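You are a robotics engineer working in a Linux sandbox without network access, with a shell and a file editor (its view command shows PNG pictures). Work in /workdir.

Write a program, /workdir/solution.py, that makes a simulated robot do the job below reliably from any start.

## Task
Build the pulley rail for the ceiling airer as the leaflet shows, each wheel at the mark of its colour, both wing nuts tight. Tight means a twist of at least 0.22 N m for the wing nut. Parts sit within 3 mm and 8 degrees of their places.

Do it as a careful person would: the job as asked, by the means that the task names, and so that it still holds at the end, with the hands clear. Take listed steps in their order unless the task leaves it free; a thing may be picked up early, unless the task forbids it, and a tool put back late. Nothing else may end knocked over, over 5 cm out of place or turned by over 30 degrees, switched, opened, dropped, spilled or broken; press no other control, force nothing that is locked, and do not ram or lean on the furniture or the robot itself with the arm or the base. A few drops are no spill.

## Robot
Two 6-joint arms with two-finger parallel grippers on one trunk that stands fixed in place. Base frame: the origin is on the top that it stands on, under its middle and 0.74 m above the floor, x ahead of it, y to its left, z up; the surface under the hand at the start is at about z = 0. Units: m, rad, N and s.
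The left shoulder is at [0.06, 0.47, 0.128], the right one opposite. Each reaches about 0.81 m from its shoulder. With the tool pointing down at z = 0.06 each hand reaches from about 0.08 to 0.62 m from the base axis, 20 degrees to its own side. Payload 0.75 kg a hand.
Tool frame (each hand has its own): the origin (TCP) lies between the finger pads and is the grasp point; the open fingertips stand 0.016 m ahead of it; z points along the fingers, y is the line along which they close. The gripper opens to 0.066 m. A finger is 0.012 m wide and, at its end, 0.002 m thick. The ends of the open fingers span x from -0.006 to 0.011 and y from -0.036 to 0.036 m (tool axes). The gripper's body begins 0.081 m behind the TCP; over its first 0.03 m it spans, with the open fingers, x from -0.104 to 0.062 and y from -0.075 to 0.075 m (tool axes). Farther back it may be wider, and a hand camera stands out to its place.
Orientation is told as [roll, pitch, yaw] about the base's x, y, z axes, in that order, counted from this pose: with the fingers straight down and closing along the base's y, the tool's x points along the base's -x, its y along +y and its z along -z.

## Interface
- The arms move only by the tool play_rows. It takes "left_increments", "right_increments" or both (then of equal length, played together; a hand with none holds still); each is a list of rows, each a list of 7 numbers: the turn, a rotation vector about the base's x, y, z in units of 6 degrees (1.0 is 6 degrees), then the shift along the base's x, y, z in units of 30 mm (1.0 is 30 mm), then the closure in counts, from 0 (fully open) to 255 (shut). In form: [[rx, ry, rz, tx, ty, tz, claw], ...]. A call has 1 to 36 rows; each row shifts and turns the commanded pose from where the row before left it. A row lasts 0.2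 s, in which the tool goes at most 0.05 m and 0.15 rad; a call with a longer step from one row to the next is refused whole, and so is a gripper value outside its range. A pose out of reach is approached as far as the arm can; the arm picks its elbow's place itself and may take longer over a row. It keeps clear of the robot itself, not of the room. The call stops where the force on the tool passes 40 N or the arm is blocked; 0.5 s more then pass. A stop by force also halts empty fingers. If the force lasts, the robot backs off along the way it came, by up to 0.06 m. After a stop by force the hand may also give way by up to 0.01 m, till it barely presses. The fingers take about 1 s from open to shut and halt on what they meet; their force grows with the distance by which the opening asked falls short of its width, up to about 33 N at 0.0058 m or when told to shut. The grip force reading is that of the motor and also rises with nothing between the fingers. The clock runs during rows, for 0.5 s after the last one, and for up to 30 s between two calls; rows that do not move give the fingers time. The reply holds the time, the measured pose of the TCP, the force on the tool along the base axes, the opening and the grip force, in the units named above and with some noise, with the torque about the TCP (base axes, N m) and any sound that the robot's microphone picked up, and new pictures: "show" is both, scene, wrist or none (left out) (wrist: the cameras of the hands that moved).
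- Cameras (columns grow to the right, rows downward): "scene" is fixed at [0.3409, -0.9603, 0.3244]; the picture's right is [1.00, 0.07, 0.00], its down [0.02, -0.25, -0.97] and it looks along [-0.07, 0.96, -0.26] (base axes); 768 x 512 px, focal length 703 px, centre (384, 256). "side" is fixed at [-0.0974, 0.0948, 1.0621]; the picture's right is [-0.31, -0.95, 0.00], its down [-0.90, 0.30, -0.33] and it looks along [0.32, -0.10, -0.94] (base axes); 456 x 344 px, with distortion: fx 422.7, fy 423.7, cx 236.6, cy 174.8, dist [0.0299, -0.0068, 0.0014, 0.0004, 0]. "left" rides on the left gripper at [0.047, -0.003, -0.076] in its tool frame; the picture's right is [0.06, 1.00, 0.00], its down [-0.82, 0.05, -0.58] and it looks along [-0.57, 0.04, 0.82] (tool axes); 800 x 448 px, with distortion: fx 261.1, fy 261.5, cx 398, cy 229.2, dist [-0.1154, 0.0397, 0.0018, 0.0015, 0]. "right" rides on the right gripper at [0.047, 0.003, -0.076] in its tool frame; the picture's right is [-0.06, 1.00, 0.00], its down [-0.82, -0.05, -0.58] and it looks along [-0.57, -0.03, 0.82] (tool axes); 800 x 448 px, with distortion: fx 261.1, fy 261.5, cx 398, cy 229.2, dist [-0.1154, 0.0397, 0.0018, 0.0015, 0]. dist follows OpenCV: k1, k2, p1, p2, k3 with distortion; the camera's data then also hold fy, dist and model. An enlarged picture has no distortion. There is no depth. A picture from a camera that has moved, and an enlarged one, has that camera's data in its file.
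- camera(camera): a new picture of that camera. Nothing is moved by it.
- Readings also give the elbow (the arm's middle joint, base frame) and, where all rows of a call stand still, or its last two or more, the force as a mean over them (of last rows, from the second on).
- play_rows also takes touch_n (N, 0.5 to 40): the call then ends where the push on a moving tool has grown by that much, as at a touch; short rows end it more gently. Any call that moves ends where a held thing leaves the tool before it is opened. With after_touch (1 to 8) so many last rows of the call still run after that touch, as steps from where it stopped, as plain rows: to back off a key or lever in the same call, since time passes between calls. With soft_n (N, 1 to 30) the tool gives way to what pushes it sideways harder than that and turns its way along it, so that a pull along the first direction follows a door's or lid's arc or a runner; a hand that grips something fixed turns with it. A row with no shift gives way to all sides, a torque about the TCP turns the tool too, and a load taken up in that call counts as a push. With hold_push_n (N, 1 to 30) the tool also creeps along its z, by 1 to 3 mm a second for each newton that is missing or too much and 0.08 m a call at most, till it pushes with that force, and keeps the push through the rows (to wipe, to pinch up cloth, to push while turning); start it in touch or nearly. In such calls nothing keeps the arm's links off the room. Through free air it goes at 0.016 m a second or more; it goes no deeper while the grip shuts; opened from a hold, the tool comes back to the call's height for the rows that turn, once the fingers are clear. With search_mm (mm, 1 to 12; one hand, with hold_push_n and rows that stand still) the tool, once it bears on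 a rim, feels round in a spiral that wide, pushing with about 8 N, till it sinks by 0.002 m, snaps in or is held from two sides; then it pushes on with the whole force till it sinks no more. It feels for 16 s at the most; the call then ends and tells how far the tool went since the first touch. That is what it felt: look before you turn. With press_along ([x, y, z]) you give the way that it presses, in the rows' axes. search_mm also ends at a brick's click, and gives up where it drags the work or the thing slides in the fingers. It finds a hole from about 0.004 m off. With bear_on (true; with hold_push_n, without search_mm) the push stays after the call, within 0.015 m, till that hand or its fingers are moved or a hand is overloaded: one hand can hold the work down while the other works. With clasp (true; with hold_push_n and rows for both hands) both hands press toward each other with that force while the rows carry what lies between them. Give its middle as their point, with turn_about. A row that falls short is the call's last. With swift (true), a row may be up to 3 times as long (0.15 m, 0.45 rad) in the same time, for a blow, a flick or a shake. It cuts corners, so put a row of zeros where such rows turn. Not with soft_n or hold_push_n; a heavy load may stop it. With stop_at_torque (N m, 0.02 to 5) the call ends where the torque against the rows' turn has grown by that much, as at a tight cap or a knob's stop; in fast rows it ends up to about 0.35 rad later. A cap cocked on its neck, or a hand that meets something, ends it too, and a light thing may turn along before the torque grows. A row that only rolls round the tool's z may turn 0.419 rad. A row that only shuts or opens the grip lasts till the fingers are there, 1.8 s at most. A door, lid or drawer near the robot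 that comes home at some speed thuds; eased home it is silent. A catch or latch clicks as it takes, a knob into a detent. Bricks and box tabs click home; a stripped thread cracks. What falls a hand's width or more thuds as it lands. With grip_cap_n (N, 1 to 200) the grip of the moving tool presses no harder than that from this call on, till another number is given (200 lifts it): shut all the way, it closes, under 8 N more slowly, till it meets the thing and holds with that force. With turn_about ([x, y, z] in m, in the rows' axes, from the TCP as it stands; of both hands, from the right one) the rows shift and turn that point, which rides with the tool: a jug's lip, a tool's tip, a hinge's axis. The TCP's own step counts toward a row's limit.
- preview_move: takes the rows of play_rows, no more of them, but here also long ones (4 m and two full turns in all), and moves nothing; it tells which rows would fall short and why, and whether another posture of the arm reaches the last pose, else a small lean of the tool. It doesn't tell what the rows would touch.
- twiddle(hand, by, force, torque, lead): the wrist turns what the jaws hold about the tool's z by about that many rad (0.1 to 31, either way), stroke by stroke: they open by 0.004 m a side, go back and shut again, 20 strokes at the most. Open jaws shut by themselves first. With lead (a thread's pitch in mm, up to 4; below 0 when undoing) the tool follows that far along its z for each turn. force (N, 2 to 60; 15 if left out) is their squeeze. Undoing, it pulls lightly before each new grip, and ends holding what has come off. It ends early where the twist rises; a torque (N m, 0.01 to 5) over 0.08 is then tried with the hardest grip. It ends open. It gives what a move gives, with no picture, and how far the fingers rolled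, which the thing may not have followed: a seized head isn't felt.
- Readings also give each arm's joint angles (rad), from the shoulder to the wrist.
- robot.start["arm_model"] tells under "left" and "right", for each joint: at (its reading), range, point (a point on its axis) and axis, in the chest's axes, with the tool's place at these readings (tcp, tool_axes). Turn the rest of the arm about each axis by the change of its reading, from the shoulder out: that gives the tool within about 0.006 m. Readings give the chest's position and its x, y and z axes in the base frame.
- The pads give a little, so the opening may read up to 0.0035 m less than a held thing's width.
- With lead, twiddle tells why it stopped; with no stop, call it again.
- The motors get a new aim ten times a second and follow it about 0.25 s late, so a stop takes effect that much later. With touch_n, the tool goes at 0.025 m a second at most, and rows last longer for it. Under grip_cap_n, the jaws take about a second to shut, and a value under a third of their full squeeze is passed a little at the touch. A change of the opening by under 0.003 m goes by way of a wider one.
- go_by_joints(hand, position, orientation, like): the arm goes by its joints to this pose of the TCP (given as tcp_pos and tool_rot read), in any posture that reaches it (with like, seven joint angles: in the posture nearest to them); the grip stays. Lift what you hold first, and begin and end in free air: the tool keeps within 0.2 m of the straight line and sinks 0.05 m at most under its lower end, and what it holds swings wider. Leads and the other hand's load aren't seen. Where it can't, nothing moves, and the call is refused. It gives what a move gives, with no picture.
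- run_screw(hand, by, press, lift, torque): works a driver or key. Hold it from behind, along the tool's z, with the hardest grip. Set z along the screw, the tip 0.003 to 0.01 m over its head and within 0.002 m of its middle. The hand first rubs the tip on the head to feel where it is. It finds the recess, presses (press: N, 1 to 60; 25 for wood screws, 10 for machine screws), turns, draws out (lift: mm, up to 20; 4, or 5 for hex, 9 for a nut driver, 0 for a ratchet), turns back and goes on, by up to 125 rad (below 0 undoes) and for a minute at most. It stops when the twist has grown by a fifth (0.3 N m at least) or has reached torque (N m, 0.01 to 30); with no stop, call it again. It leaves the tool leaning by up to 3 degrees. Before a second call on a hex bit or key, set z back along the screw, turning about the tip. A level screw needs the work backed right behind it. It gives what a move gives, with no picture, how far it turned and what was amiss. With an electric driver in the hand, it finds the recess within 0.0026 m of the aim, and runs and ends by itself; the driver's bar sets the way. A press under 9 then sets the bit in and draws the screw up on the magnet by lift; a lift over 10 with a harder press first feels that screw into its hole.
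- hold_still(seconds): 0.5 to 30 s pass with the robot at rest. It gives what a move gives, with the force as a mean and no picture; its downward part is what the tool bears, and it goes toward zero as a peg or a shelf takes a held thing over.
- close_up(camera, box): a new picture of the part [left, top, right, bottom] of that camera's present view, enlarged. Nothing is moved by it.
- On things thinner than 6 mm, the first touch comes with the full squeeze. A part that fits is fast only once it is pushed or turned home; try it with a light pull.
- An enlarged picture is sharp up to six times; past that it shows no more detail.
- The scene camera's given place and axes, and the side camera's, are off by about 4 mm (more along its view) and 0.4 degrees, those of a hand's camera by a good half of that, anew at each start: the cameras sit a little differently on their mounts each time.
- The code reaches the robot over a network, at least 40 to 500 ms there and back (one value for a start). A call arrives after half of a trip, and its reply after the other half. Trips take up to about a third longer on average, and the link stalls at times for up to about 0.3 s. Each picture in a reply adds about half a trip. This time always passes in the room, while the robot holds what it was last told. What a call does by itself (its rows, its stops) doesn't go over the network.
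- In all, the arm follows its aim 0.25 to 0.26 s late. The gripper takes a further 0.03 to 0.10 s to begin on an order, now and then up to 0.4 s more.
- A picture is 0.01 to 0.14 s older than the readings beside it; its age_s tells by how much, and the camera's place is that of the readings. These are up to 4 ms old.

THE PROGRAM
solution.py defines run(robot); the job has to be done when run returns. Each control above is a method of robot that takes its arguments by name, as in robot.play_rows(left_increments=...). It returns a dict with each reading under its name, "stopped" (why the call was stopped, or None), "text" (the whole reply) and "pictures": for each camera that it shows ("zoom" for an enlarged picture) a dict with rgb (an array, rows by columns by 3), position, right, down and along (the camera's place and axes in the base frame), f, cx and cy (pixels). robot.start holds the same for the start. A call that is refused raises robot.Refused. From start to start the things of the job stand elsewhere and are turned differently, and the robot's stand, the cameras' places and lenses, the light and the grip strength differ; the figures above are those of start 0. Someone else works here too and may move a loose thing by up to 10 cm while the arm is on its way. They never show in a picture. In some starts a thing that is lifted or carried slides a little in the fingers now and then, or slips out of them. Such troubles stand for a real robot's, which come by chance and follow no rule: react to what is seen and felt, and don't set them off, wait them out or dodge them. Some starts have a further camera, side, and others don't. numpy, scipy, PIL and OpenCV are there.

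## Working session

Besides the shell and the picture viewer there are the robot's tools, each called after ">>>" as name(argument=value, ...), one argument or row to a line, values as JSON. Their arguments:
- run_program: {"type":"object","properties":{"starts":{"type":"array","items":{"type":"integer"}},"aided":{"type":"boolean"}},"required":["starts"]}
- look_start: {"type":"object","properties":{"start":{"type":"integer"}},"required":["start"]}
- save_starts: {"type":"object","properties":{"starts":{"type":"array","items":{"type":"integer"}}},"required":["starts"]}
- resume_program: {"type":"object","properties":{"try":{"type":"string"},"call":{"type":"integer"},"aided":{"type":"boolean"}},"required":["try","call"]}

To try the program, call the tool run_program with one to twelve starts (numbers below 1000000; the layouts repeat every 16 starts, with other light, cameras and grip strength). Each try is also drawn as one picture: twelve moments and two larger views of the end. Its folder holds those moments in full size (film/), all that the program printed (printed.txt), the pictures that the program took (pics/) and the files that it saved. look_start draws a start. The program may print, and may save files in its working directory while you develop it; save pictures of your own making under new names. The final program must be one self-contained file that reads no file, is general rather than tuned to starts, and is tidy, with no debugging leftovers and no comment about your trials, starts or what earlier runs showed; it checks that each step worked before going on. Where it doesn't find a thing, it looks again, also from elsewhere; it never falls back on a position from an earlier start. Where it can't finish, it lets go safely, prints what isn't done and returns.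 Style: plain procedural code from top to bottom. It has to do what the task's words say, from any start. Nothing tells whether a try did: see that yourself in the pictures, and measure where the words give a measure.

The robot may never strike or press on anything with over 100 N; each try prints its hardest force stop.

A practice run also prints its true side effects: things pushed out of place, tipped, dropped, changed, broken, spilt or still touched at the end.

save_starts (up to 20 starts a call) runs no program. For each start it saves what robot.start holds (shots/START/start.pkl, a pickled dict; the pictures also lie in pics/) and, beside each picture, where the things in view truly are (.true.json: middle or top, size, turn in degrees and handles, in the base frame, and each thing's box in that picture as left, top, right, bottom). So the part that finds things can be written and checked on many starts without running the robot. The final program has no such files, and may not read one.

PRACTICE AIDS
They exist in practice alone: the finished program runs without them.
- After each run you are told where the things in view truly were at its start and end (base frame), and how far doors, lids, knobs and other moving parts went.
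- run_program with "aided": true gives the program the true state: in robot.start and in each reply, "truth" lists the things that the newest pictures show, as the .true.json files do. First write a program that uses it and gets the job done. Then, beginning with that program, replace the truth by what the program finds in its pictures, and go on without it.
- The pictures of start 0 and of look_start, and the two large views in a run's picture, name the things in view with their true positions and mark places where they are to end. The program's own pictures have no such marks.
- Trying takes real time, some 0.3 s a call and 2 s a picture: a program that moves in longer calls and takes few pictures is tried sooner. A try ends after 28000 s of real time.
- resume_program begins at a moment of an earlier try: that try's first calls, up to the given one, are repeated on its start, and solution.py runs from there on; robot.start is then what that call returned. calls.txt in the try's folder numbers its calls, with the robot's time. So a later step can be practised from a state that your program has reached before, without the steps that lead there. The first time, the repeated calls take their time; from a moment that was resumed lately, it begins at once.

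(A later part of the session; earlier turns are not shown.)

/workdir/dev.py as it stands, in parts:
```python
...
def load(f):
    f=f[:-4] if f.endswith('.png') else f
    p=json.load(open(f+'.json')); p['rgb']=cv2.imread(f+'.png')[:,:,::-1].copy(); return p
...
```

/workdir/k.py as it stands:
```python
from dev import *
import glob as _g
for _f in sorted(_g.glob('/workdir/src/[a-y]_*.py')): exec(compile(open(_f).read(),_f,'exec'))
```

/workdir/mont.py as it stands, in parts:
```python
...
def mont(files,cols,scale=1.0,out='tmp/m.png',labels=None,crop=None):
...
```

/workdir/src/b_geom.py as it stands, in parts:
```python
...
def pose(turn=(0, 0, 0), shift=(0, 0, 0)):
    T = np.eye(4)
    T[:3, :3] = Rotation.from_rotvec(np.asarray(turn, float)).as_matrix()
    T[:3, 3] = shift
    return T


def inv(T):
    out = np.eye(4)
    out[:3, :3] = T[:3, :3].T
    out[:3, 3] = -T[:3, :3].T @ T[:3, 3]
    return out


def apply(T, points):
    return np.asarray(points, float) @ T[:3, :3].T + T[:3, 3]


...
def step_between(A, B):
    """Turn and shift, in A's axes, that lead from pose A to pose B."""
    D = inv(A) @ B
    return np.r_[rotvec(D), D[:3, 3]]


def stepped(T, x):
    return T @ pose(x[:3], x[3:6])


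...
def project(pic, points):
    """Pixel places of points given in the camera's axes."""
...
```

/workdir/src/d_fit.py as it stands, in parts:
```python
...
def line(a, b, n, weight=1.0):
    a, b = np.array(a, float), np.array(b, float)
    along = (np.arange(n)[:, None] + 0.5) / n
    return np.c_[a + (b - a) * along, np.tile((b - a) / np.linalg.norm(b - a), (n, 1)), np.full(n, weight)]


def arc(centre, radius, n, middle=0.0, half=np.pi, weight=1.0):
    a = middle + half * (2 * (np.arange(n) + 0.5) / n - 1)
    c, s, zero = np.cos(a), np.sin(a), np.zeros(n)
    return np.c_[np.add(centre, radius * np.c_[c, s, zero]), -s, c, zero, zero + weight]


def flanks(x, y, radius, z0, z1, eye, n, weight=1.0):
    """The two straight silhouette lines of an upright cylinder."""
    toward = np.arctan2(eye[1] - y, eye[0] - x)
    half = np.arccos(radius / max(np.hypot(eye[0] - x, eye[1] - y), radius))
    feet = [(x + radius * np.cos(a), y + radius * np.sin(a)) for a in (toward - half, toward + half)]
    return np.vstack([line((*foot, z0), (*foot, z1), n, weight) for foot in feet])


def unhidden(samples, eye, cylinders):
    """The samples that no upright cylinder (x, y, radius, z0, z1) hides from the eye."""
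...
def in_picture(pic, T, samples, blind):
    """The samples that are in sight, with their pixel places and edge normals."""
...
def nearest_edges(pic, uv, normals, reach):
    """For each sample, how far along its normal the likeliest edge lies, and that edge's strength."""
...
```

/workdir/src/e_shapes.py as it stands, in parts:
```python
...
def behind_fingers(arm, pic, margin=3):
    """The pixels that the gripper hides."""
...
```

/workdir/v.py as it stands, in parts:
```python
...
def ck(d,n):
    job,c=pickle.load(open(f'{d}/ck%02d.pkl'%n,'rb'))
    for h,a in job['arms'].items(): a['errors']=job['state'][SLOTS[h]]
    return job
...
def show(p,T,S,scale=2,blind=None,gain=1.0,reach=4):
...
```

View /workdir/tmp/m.png

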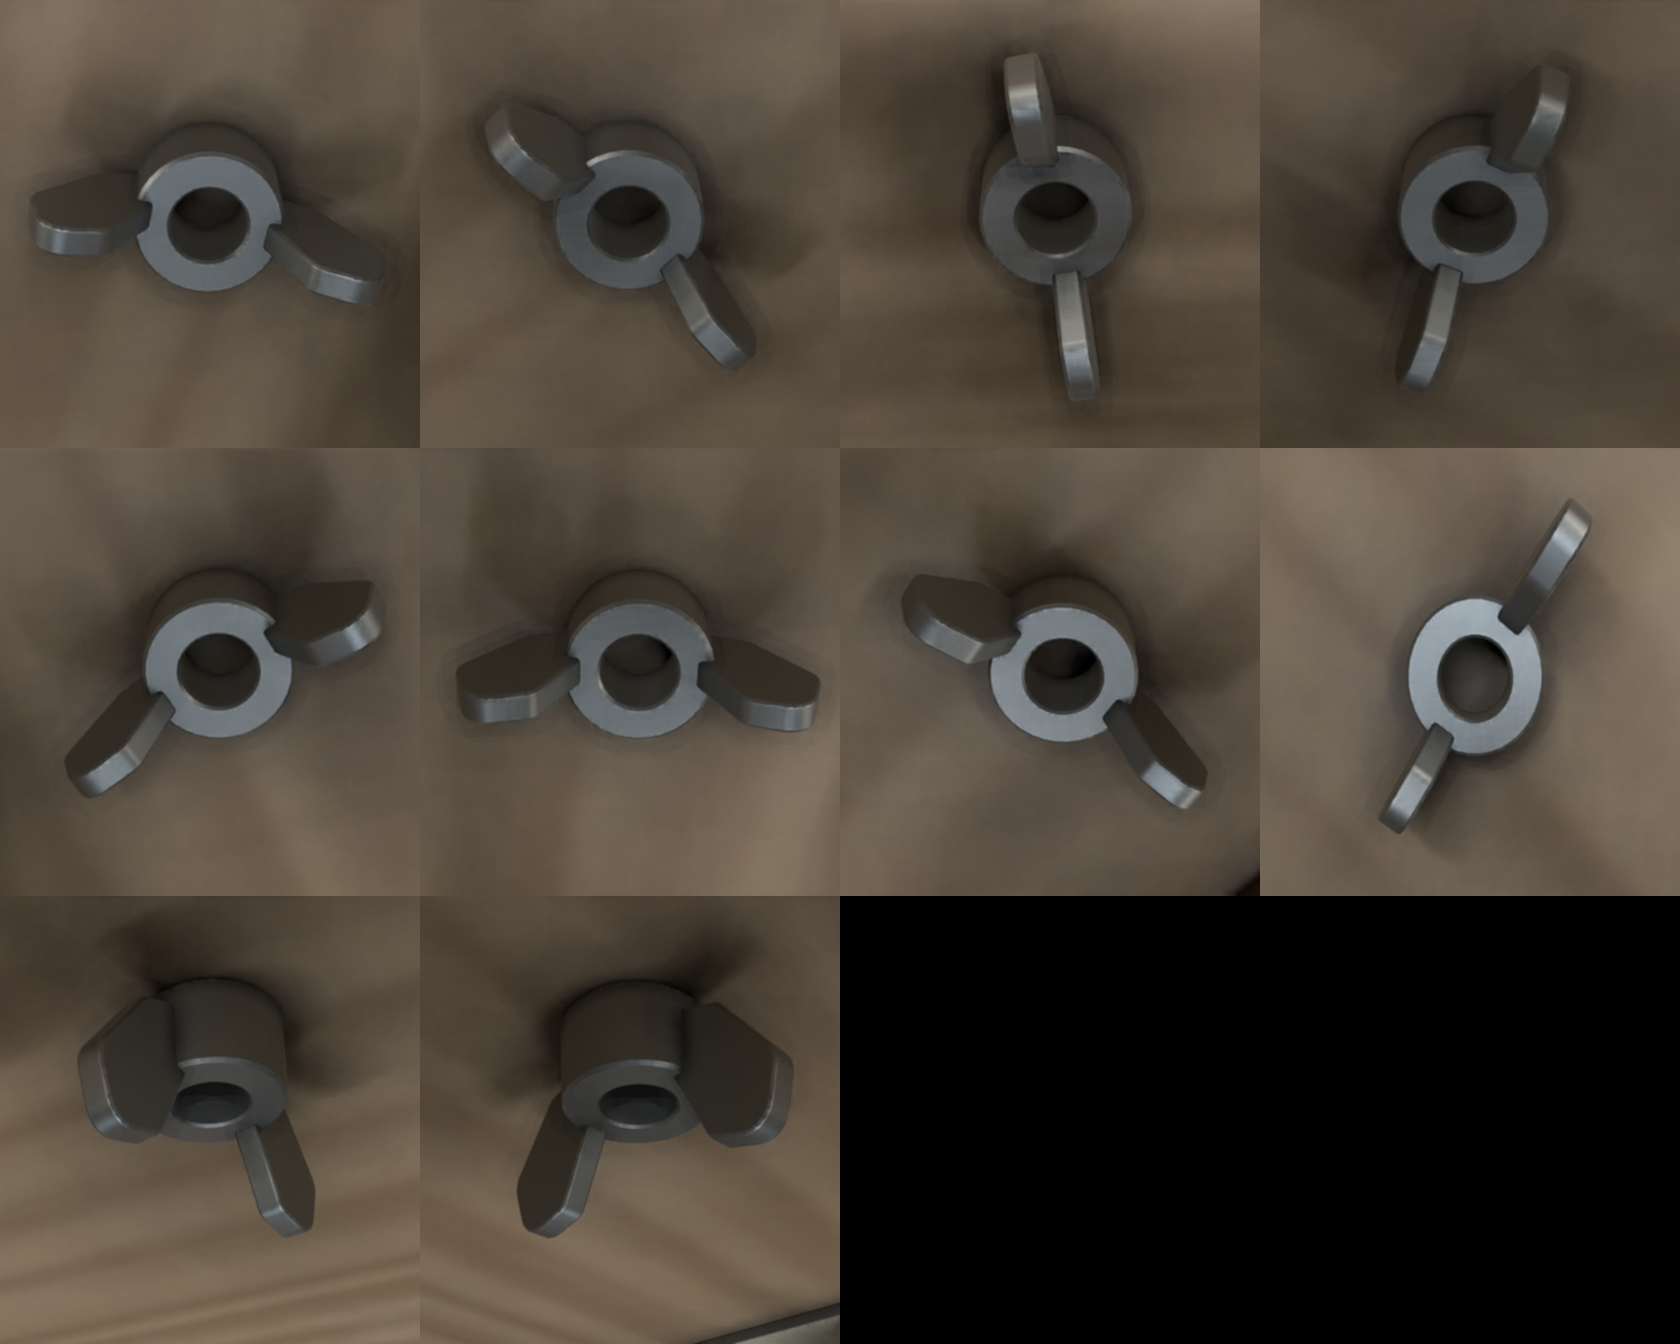

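View /workdir/tmp/m2.png

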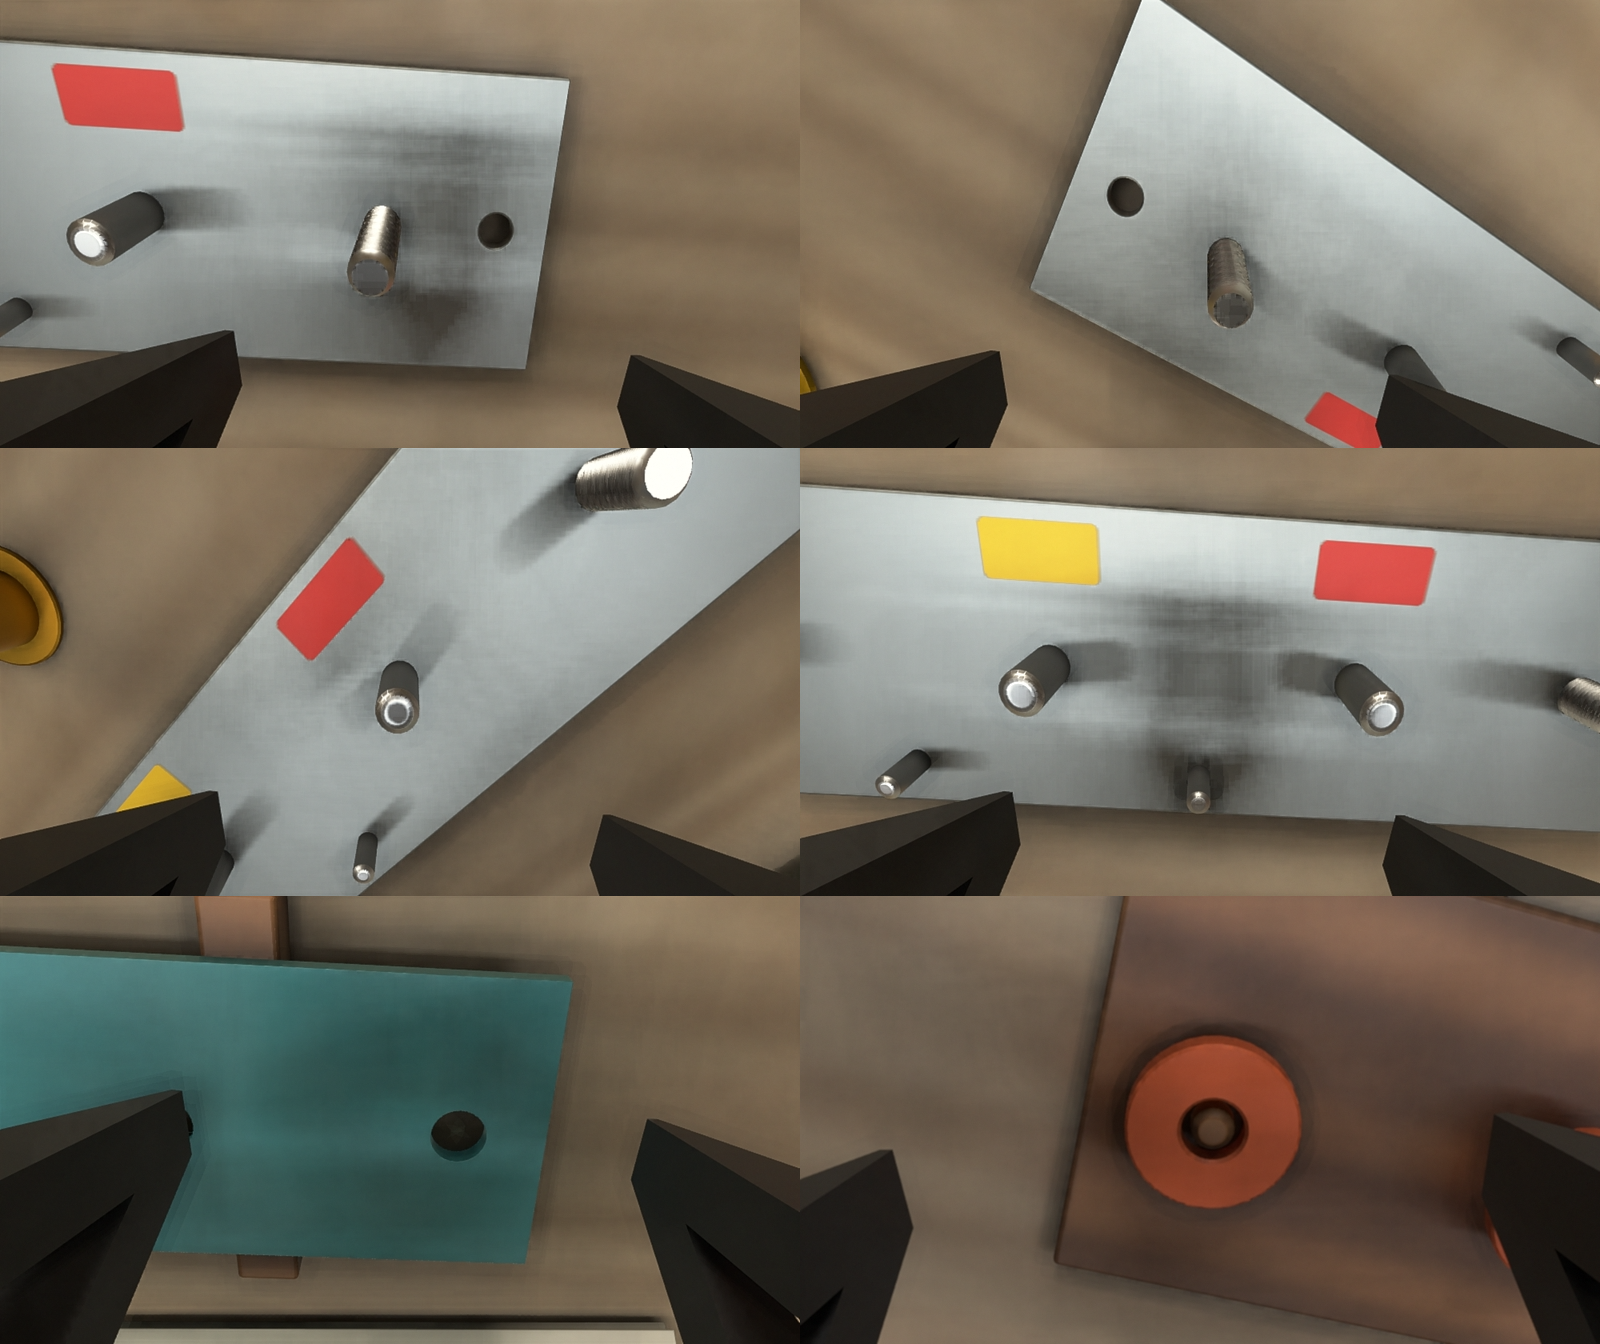

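```bash
cd /workdir && cat > ba.py <<'E'
from v import *
def bundle(pics,Ts,model,par,free,reaches=(6,4,3,2,2),psig=(0.01,0.003),blinds=None,verbose=True):
    """model(par,eye)->(samples with visibility weight); par in mm"""
    par=dict(par); T0=[T.copy() for T in Ts]; Ts=[T.copy() for T in Ts]; n=len(pics); m=len(free)
    for reach in reaches:
        rows=[];res=[];W=[]
        for k,(p,T) in enumerate(zip(pics,Ts)):
            eye=inv(T)[:3,3]; S=model(par,eye); S=np.c_[S,np.arange(len(S))]
            S=S[S[:,6]>0]; S2,uv,nn=in_picture(p,T,S,blinds[k] if blinds else None); idx=S2[:,7].astype(int)
            off,st=nearest_edges(p,uv,nn,reach); J=np.zeros((len(uv),6*n+m))
            for j,d in enumerate(np.eye(6)*1e-6): J[:,6*k+j]=((project(p,apply(stepped(T,d),S2[:,:3]))-uv)*nn).sum(1)*1e6
            for j,name in enumerate(free):
                q=dict(par); q[name]+=1e-3; J[:,6*n+j]=((project(p,apply(T,model(q,eye)[idx,:3]))-uv)*nn).sum(1)*1e3
            rows.append(J); res.append(off); W.append(S2[:,6]*st**2/(st**2+0.12**2))
        J=np.vstack(rows); r=np.concatenate(res); W=np.concatenate(W); sc=max(reach/3,0.6)
        spring=np.r_[np.tile([psig[0]**-2]*3+[psig[1]**-2]*3,n),[1.0]*m]; x=np.zeros(6*n+m)
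        x0=np.r_[np.concatenate([step_between(a,b) for a,b in zip(T0,Ts)]),np.zeros(m)]
        for _ in range(5):
            w=W/(1+((r-J@x)/sc)**2)/(2*sc)**2; H=J.T@(w[:,None]*J)+np.diag(spring)
            x=np.linalg.solve(H,J.T@(w*r)-spring*x0)
        Ts=[stepped(T,x[6*k:6*k+6]) for k,T in enumerate(Ts)]
        for j,name in enumerate(free): par[name]+=x[6*n+j]
    sd=np.sqrt(np.diag(np.linalg.inv(H)))[6*n:]
    if verbose: print({a:(round(float(par[a]),2),round(float(s),2)) for a,s in zip(free,sd)},'med',np.median(abs(r-J@x)).round(2))
    return par,Ts
def vis(S,eye,solids):
    S=np.c_[S,np.arange(len(S))]; keep=np.zeros(len(S)); keep[unhidden(S,eye,solids)[:,7].astype(int)]=1
    S=S[:,:7].copy(); S[:,6]*=keep; return S
E
cat > t20.py <<'E'
from ba import *
out,rail,plate,pt,nuts=pickle.load(open('runs/010_start1/P.pkl','rb')); job=ck('runs/009_start1',0)
P=[p for p in out if p['name']=='rail']; B=[behind_fingers(job['arms'][p['hand']],p) for p in P]
def model(par,eye):
    q={k:v/1000 for k,v in par.items()}; E=[]; z=0.005
    for s in(1,-1):
        E+=[line((-.178,s*q['W'],z),(.178,s*q['W'],z),180,float(s*eye[1]<0.03 or s*eye[1]>0.05)),line((s*q['L'],-.028,z),(s*q['L'],.028,z),30,float(s*eye[0]<0.18 or s*eye[0]>0.2))]
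        E+=[arc((s*q['xh'],0,z),q['rh'],20)]
    solids=[]
    for x in (-q['a2'],-q['a1'],q['a1'],q['a2']):
        E+=[line((x-.009,-y,z),(x+.009,-y,z),10) for y in (q['m0'],q['m1'])]+[line((x+s*q['mx'],-.025,z),(x+s*q['mx'],-.018,z),6) for s in(1,-1)]
    for places,r,top in (([(-q['xs'],0),(q['xs'],0)],q['rs'],q['ts']),([(x,0) for x in (-q['a2'],-q['a1'],q['a1'],q['a2'])],q['ra'],q['ta']),([(x,q['yp']) for x in(-q['xp'],0,q['xp'])],q['rp'],q['tp'])):
        for x,y in places:
            near=np.arctan2(eye[1]-y,eye[0]-x)
            E+=[flanks(x,y,r,z+.001,top-.001,eye,8),arc((x,y,top),r,10,near+np.pi,1.3),arc((x,y,z),r,10,near,1.3)]
            solids.append((x,y,r-0.0002,z+.0002,top-0.0002))
    return vis(np.vstack(E),eye,solids)
par=dict(W=30,L=180,xh=169,rh=3.3,a1=32,a2=96,m0=16,m1=28,mx=11,xs=144,rs=3.9,ts=40,ra=4,ta=27.8,xp=64,yp=21,rp=2.5,tp=20)
free=[k for k in par if k not in('a2',)]
par,Ts=bundle(P,[inv(p['cam'])@rail for p in P],model,par,free,(8,6,5,4,3,3,2,2,2),blinds=B)
for p,T in zip(P,Ts): print(p['hand'],(step_between(p['cam'],rail@inv(T))*1e3).round(1), ((p['cam']@T)[:3,3]-rail[:3,3]).round(4))
mont([show(P[i],Ts[i],(lambda S:S[S[:,6]>0])(model(par,inv(Ts[i])[:3,3])),1,B[i]) for i in (0,1,3,4,7,10)],2)
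E
python3 t20.py
```

```text
{'W': (29.62, 0.02), 'L': (179.84, 0.1), 'xh': (169.06, 0.12), 'rh': (1.82, 0.05), 'a1': (31.97, 0.04), 'm0': (17.07, 0.03), 'm1': (26.81, 0.03), 'mx': (10.99, 0.03), 'xs': (144.68, 0.07), 'rs': (4.16, 0.04), 'ts': (37.39, 0.32), 'ra': (2.65, 0.03), 'ta': (27.27, 0.17), 'xp': (63.97, 0.04), 'yp': (20.14, 0.03), 'rp': (2.47, 0.02), 'tp': (19.64, 0.14)} med 0.29
left [-3.7 -7.4 -3.   2.  -1.4  1.7] [ 0.    -0.001  0.001]
left [-6.3 -4.5 -1.4  0.6 -1.2  1.8] [0.    0.001 0.001]
left [ 0.8  4.9  3.7 -0.3  0.6  2.9] [0.002 0.002 0.001]
left [-7.5 -0.9  2.3  0.3 -1.5  1.3] [-0.     0.     0.001]
left [-4.8  0.7 -0.8  0.6 -1.5  1.3] [-0.    -0.001  0.002]
left [ 1.2 -1.5  0.8  0.7  0.5  2.9] [0.001 0.002 0.002]
left [-1.9  0.6  1.9  0.2 -0.4  2.5] [-0.001  0.001  0.002]
right [-0.7  0.6  0.9 -0.1 -0.5  0.4] [-0.    -0.     0.001]
right [-2.7  9.2  5.4 -1.2 -1.   0. ] [ 0.001  0.    -0.   ]
right [-3.9 -4.7 -1.8  1.5 -1.   0.7] [0.    0.001 0.   ]
right [-0.8  2.1 -0.5 -0.1 -0.8  0.2] [0.001 0.    0.001]
right [-4.4  3.1  0.4 -0.3 -1.2  0.4] [ 0.    -0.     0.001]
right [-8.4  2.   2.3  0.3 -1.8  0.6] [0.001 0.001 0.001]
```

View /workdir/tmp/m.png

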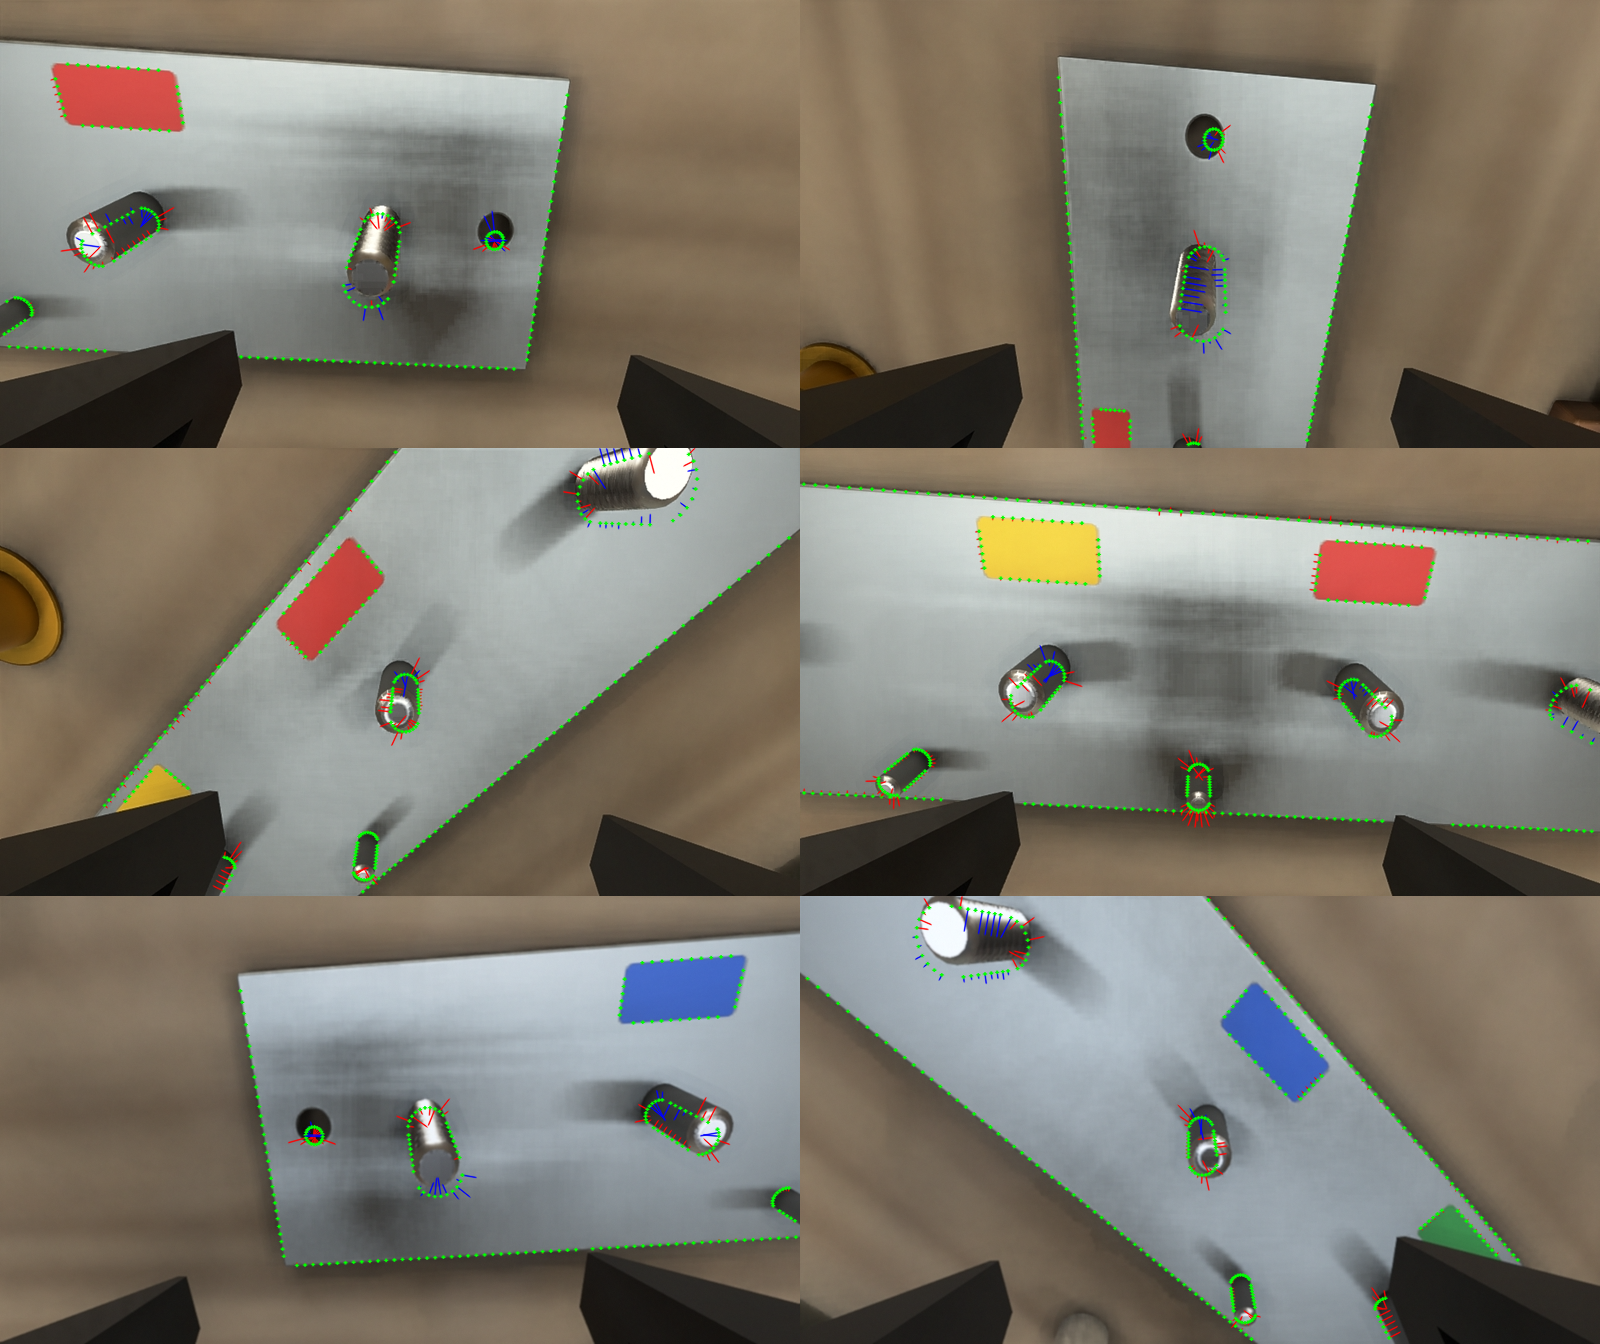

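```bash
cd /workdir && python3 - <<'E'
import re
s=open('t20.py').read()
s=s.replace("arc((s*q['xh'],0,z)","arc((s*q['xh'],q['yh'],z)").replace("[(-q['xs'],0),(q['xs'],0)]","[(-q['xs'],q['ys']),(q['xs'],q['ys'])]").replace("[(x,0) for x in (-q['a2']","[(x,q['ya']) for x in (-q['a2']")
s=s.replace("par=dict(W=30,","par=dict(yh=-1.5,ys=-1.5,ya=-1.5,W=29.6,").replace("yp=21","yp=20.1").replace("(8,6,5,4,3,3,2,2,2)","(4,4,3,3,2,2,2)").replace("m0=16,m1=28","m0=17,m1=27").replace("ts=40","ts=38")
open('t20.py','w').write(s)
E
python3 t20.py; grep -h -A12 'pulley rail' shots/1/pics/000_scene.true.json | tr -d ' \n' | cut -c1-600
```

```text
{'yh': (-1.91, 0.05), 'ys': (-1.85, 0.04), 'ya': (-1.89, 0.03), 'W': (29.63, 0.02), 'L': (179.81, 0.08), 'xh': (168.98, 0.08), 'rh': (3.68, 0.03), 'a1': (31.94, 0.03), 'm0': (17.12, 0.03), 'm1': (26.84, 0.03), 'mx': (10.99, 0.03), 'xs': (145.05, 0.06), 'rs': (3.93, 0.02), 'ts': (37.5, 0.19), 'ra': (3.95, 0.01), 'ta': (28.72, 0.11), 'xp': (63.96, 0.04), 'yp': (20.11, 0.03), 'rp': (2.46, 0.02), 'tp': (19.64, 0.13)} med 0.18
left [-6.4 -6.2 -2.6  1.8 -1.7  1.4] [ 0.    -0.001  0.001]
left [-5.6  0.4  2.4 -0.2 -0.9  2. ] [0.    0.001 0.001]
left [2.3 2.7 2.6 0.1 0.9 2.9] [0.002 0.002 0.002]
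left [-6.7 -1.1  2.2  0.3 -1.4  1.3] [-0.     0.     0.001]
left [-6.7 -0.4 -1.3  0.8 -1.7  1.2] [-0.    -0.001  0.002]
left [ 1.8 -0.8  0.9  0.6  0.7  2.9] [0.001 0.002 0.002]
left [-3.2  2.7  3.1 -0.2 -0.6  2.4] [-0.001  0.001  0.002]
right [-7.3  0.2  0.9 -0.  -1.4  0.1] [-0.    -0.     0.001]
right [-3.4 -0.4 -1.2  0.5 -1.   0.1] [0.001 0.    0.   ]
right [-0.5 -3.3 -0.9  1.2 -0.5  0.8] [0.    0.001 0.001]
right [-5.  -1.3 -2.   0.4 -1.4 -0.1] [0.001 0.    0.   ]
right [-6.7 -1.9 -0.2  0.4 -1.4  0. ] [ 0.    -0.     0.001]
right [-2.5 -0.5  0.5  0.7 -1.   0.8] [0.001 0.001 0.001]
{"time_s":0.0,"things":[{"name":"steelpulleyrail","centre":[0.302,-0.05,0.02],"size":[0.36,0.06,0.04],"yaw":-90.0,"tilt":0,"foot_top_z":[0.0,0.041],"box":[278,272,508,370]},{"name":"whiteguideroller","centre":[0.363,-0.133,0.009],"size":[0.014,0.014,0.017],"yaw":99.0,"tilt":0,"foot_top_z":[0.0,0.017],"box":[415,284,424,297]},{"name":"whiteguideroller","centre":[0.298,-0.393,0.009],"size":[0.014,0.014,0.017],"yaw":-27.0,"tilt":0,"foot_top_z":[0.0,0.017],"box":[559,259,568,272]},{"name":"whiteguideroller","centre":[0.182,-0.419,0.009],"size":[0.014,0.014,0.017],"yaw":0.0,"tilt":0,"foot_top_z":[0
```

View /workdir/tmp/m.png

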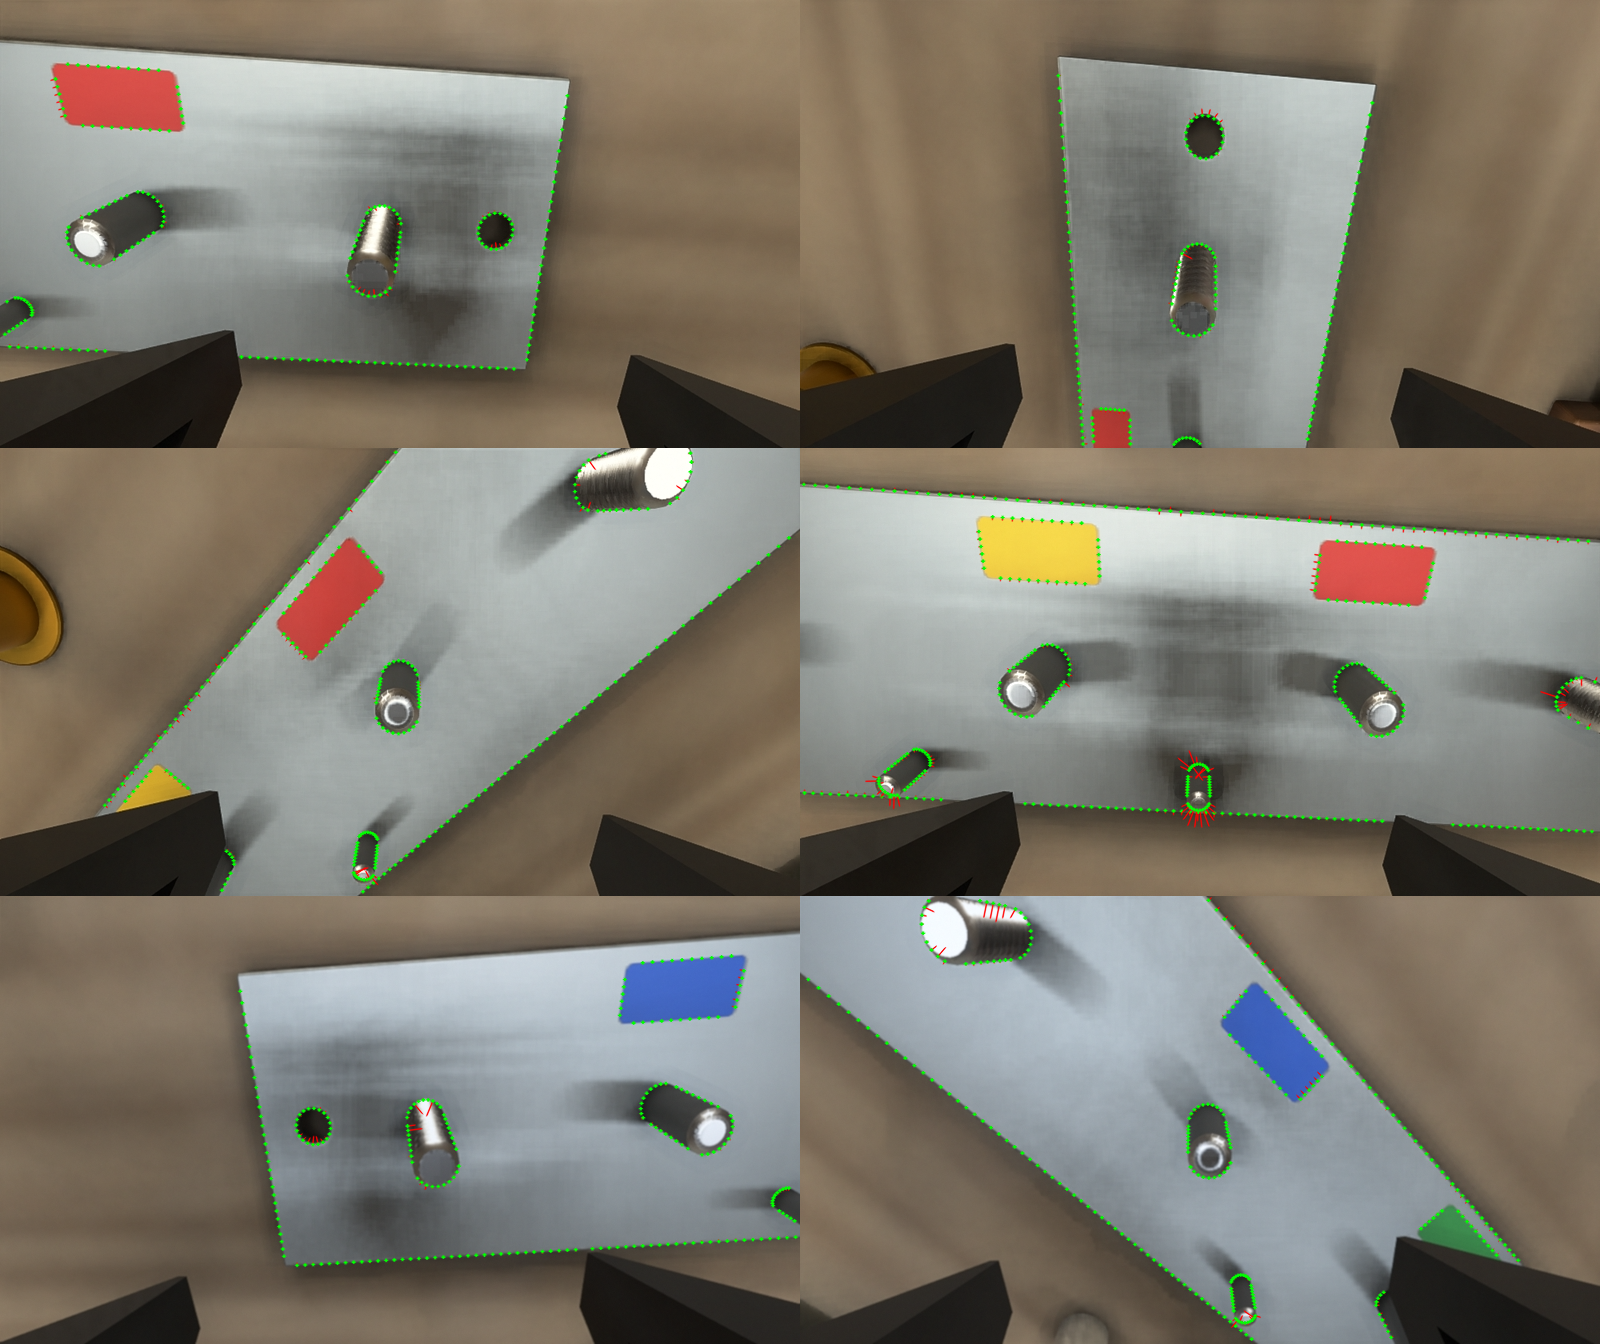

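```bash
cd /workdir && cat > t21.py <<'E'
from ba import *
out,rail,plate,pt,nuts=pickle.load(open('runs/010_start1/P.pkl','rb')); job=ck('runs/009_start1',0)
rail=rail@pose(shift=(0,-0.0019,0))
P=[p for p in out if p['name']=='rail']; B=[behind_fingers(job['arms'][p['hand']],p) for p in P]
def model(par,eye):
    q={k:v/1000 for k,v in par.items()}; E=[]; z=0.005
    for s,w,v in((1,q['Wp'],q['Vp']),(-1,q['Wm'],q['Vm'])):
        sh=s*eye[1]>par0['Wp' if s>0 else 'Wm']/1000
        E+=[line((-.178,s*w,z),(.178,s*w,z),180,float(not sh)),line((-.178,s*v,z),(.178,s*v,z),180,float(s*eye[1]>0.05)),line((s*q['L'],-.026,z),(s*q['L'],.03,z),30,float(s*eye[0]<0.18))]
        E+=[arc((s*q['xh'],0,z),q['rh'],20)]
    solids=[]
    for x in (-q['a2'],-q['a1'],q['a1'],q['a2']):
        E+=[line((x-.009,-y,z),(x+.009,-y,z),10) for y in (q['m0'],q['m1'])]+[line((x+s*q['mx'],-.023,z),(x+s*q['mx'],-.017,z),6) for s in(1,-1)]
    for places,r,top,r2,t2 in (([(-q['xs'],0),(q['xs'],0)],q['rs'],q['ts'],q['rs2'],q['ts2']),([(x,0) for x in (-q['a2'],-q['a1'],q['a1'],q['a2'])],q['ra'],q['ta'],q['ra2'],q['ta2']),([(x,q['yp']) for x in(-q['xp'],0,q['xp'])],q['rp'],q['tp'],q['rp2'],q['tp2'])):
        for x,y in places:
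            near=np.arctan2(eye[1]-y,eye[0]-x)
            E+=[flanks(x,y,r,z+.001,top-.001,eye,8),arc((x,y,top),r,10,near+np.pi,1.3),arc((x,y,z),r,10,near,1.3),arc((x,y,t2),r2,16,weight=0.5)]
            solids.append((x,y,r-0.0002,z+.0002,top-0.0002))
    return vis(np.vstack(E),eye,solids)
par0=par=dict(Wp=31.5,Wm=27.75,Vp=31.5,Vm=27.75,L=179.8,xh=169,rh=3.7,a1=32,a2=96,m0=15.2,m1=24.9,mx=11,xs=145,rs=3.93,ts=37.5,ra=3.95,ta=28.7,xp=64,yp=22,rp=2.5,tp=19.6,rs2=3.1,ts2=40.8,ra2=2.4,ta2=31,rp2=1.3,tp2=21.5)
free=[k for k in par if k not in('a2',)]
par,Ts=bundle(P,[inv(p['cam'])@rail for p in P],model,par,free,(4,4,3,3,2,2,2),blinds=B)
mont([show(P[i],Ts[i],(lambda S:S[S[:,6]>0])(model(par,inv(Ts[i])[:3,3])),2,B[i])[a:a+450,b:b+800] for i,a,b in ((0,250,100),(4,20,350),(3,0,700),(7,250,700))],2)
P=[p for p in out if p['name']=='plate']; B=[behind_fingers(job['arms'][p['hand']],p) for p in P]
def pm(par,eye):
    q={k:v/1000 for k,v in par.items()}; z=0.004
    E=[line((-.158,s*.026,z),(.158,s*.026,z),200) for s in(1,-1)]+[line((-.16,-.024,z),(-.16,.024,z),30)]
    E+=[arc((-q['xs'],q['ys'],z),q['rs'],30),arc((-q['xa'],q['ya'],z),q['ra'],30)]
    return np.vstack(E)
par=dict(xs=145,ys=0,rs=4.7,xa=96,ya=0,ra=4.7)
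par,Ts=bundle(P,[inv(p['cam'])@plate for p in P],pm,par,list(par),(8,6,4,4,3,3,2,2,2),blinds=B)
mont([show(P[i],Ts[i],pm(par,None),1,B[i],1.6) for i in (0,1)],2,out='tmp/m2.png')
cv2.imwrite('tmp/m.png',np.vstack([cv2.imread('tmp/m.png'),cv2.imread('tmp/m2.png')]))
E
python3 t21.py
```

```text
{'Wp': (31.51, 0.03), 'Wm': (27.74, 0.03), 'Vp': (31.5, 1.0), 'Vm': (27.75, 1.0), 'L': (179.8, 0.08), 'xh': (168.97, 0.08), 'rh': (3.69, 0.03), 'a1': (31.94, 0.03), 'm0': (15.23, 0.03), 'm1': (24.96, 0.03), 'mx': (10.98, 0.03), 'xs': (145.04, 0.05), 'rs': (3.93, 0.02), 'ts': (37.53, 0.18), 'ra': (3.95, 0.01), 'ta': (28.73, 0.11), 'xp': (63.96, 0.04), 'yp': (22.0, 0.03), 'rp': (2.46, 0.02), 'tp': (19.65, 0.13), 'rs2': (2.97, 0.03), 'ts2': (40.2, 0.18), 'ra2': (2.28, 0.03), 'ta2': (29.62, 0.14), 'rp2': (1.36, 0.04), 'tp2': (21.67, 0.12)} med 0.2
{'xs': (145.0, 0.07), 'ys': (0.1, 0.06), 'rs': (4.68, 0.03), 'xa': (96.1, 0.17), 'ya': (0.17, 0.08), 'ra': (4.63, 0.05)} med 0.11
```

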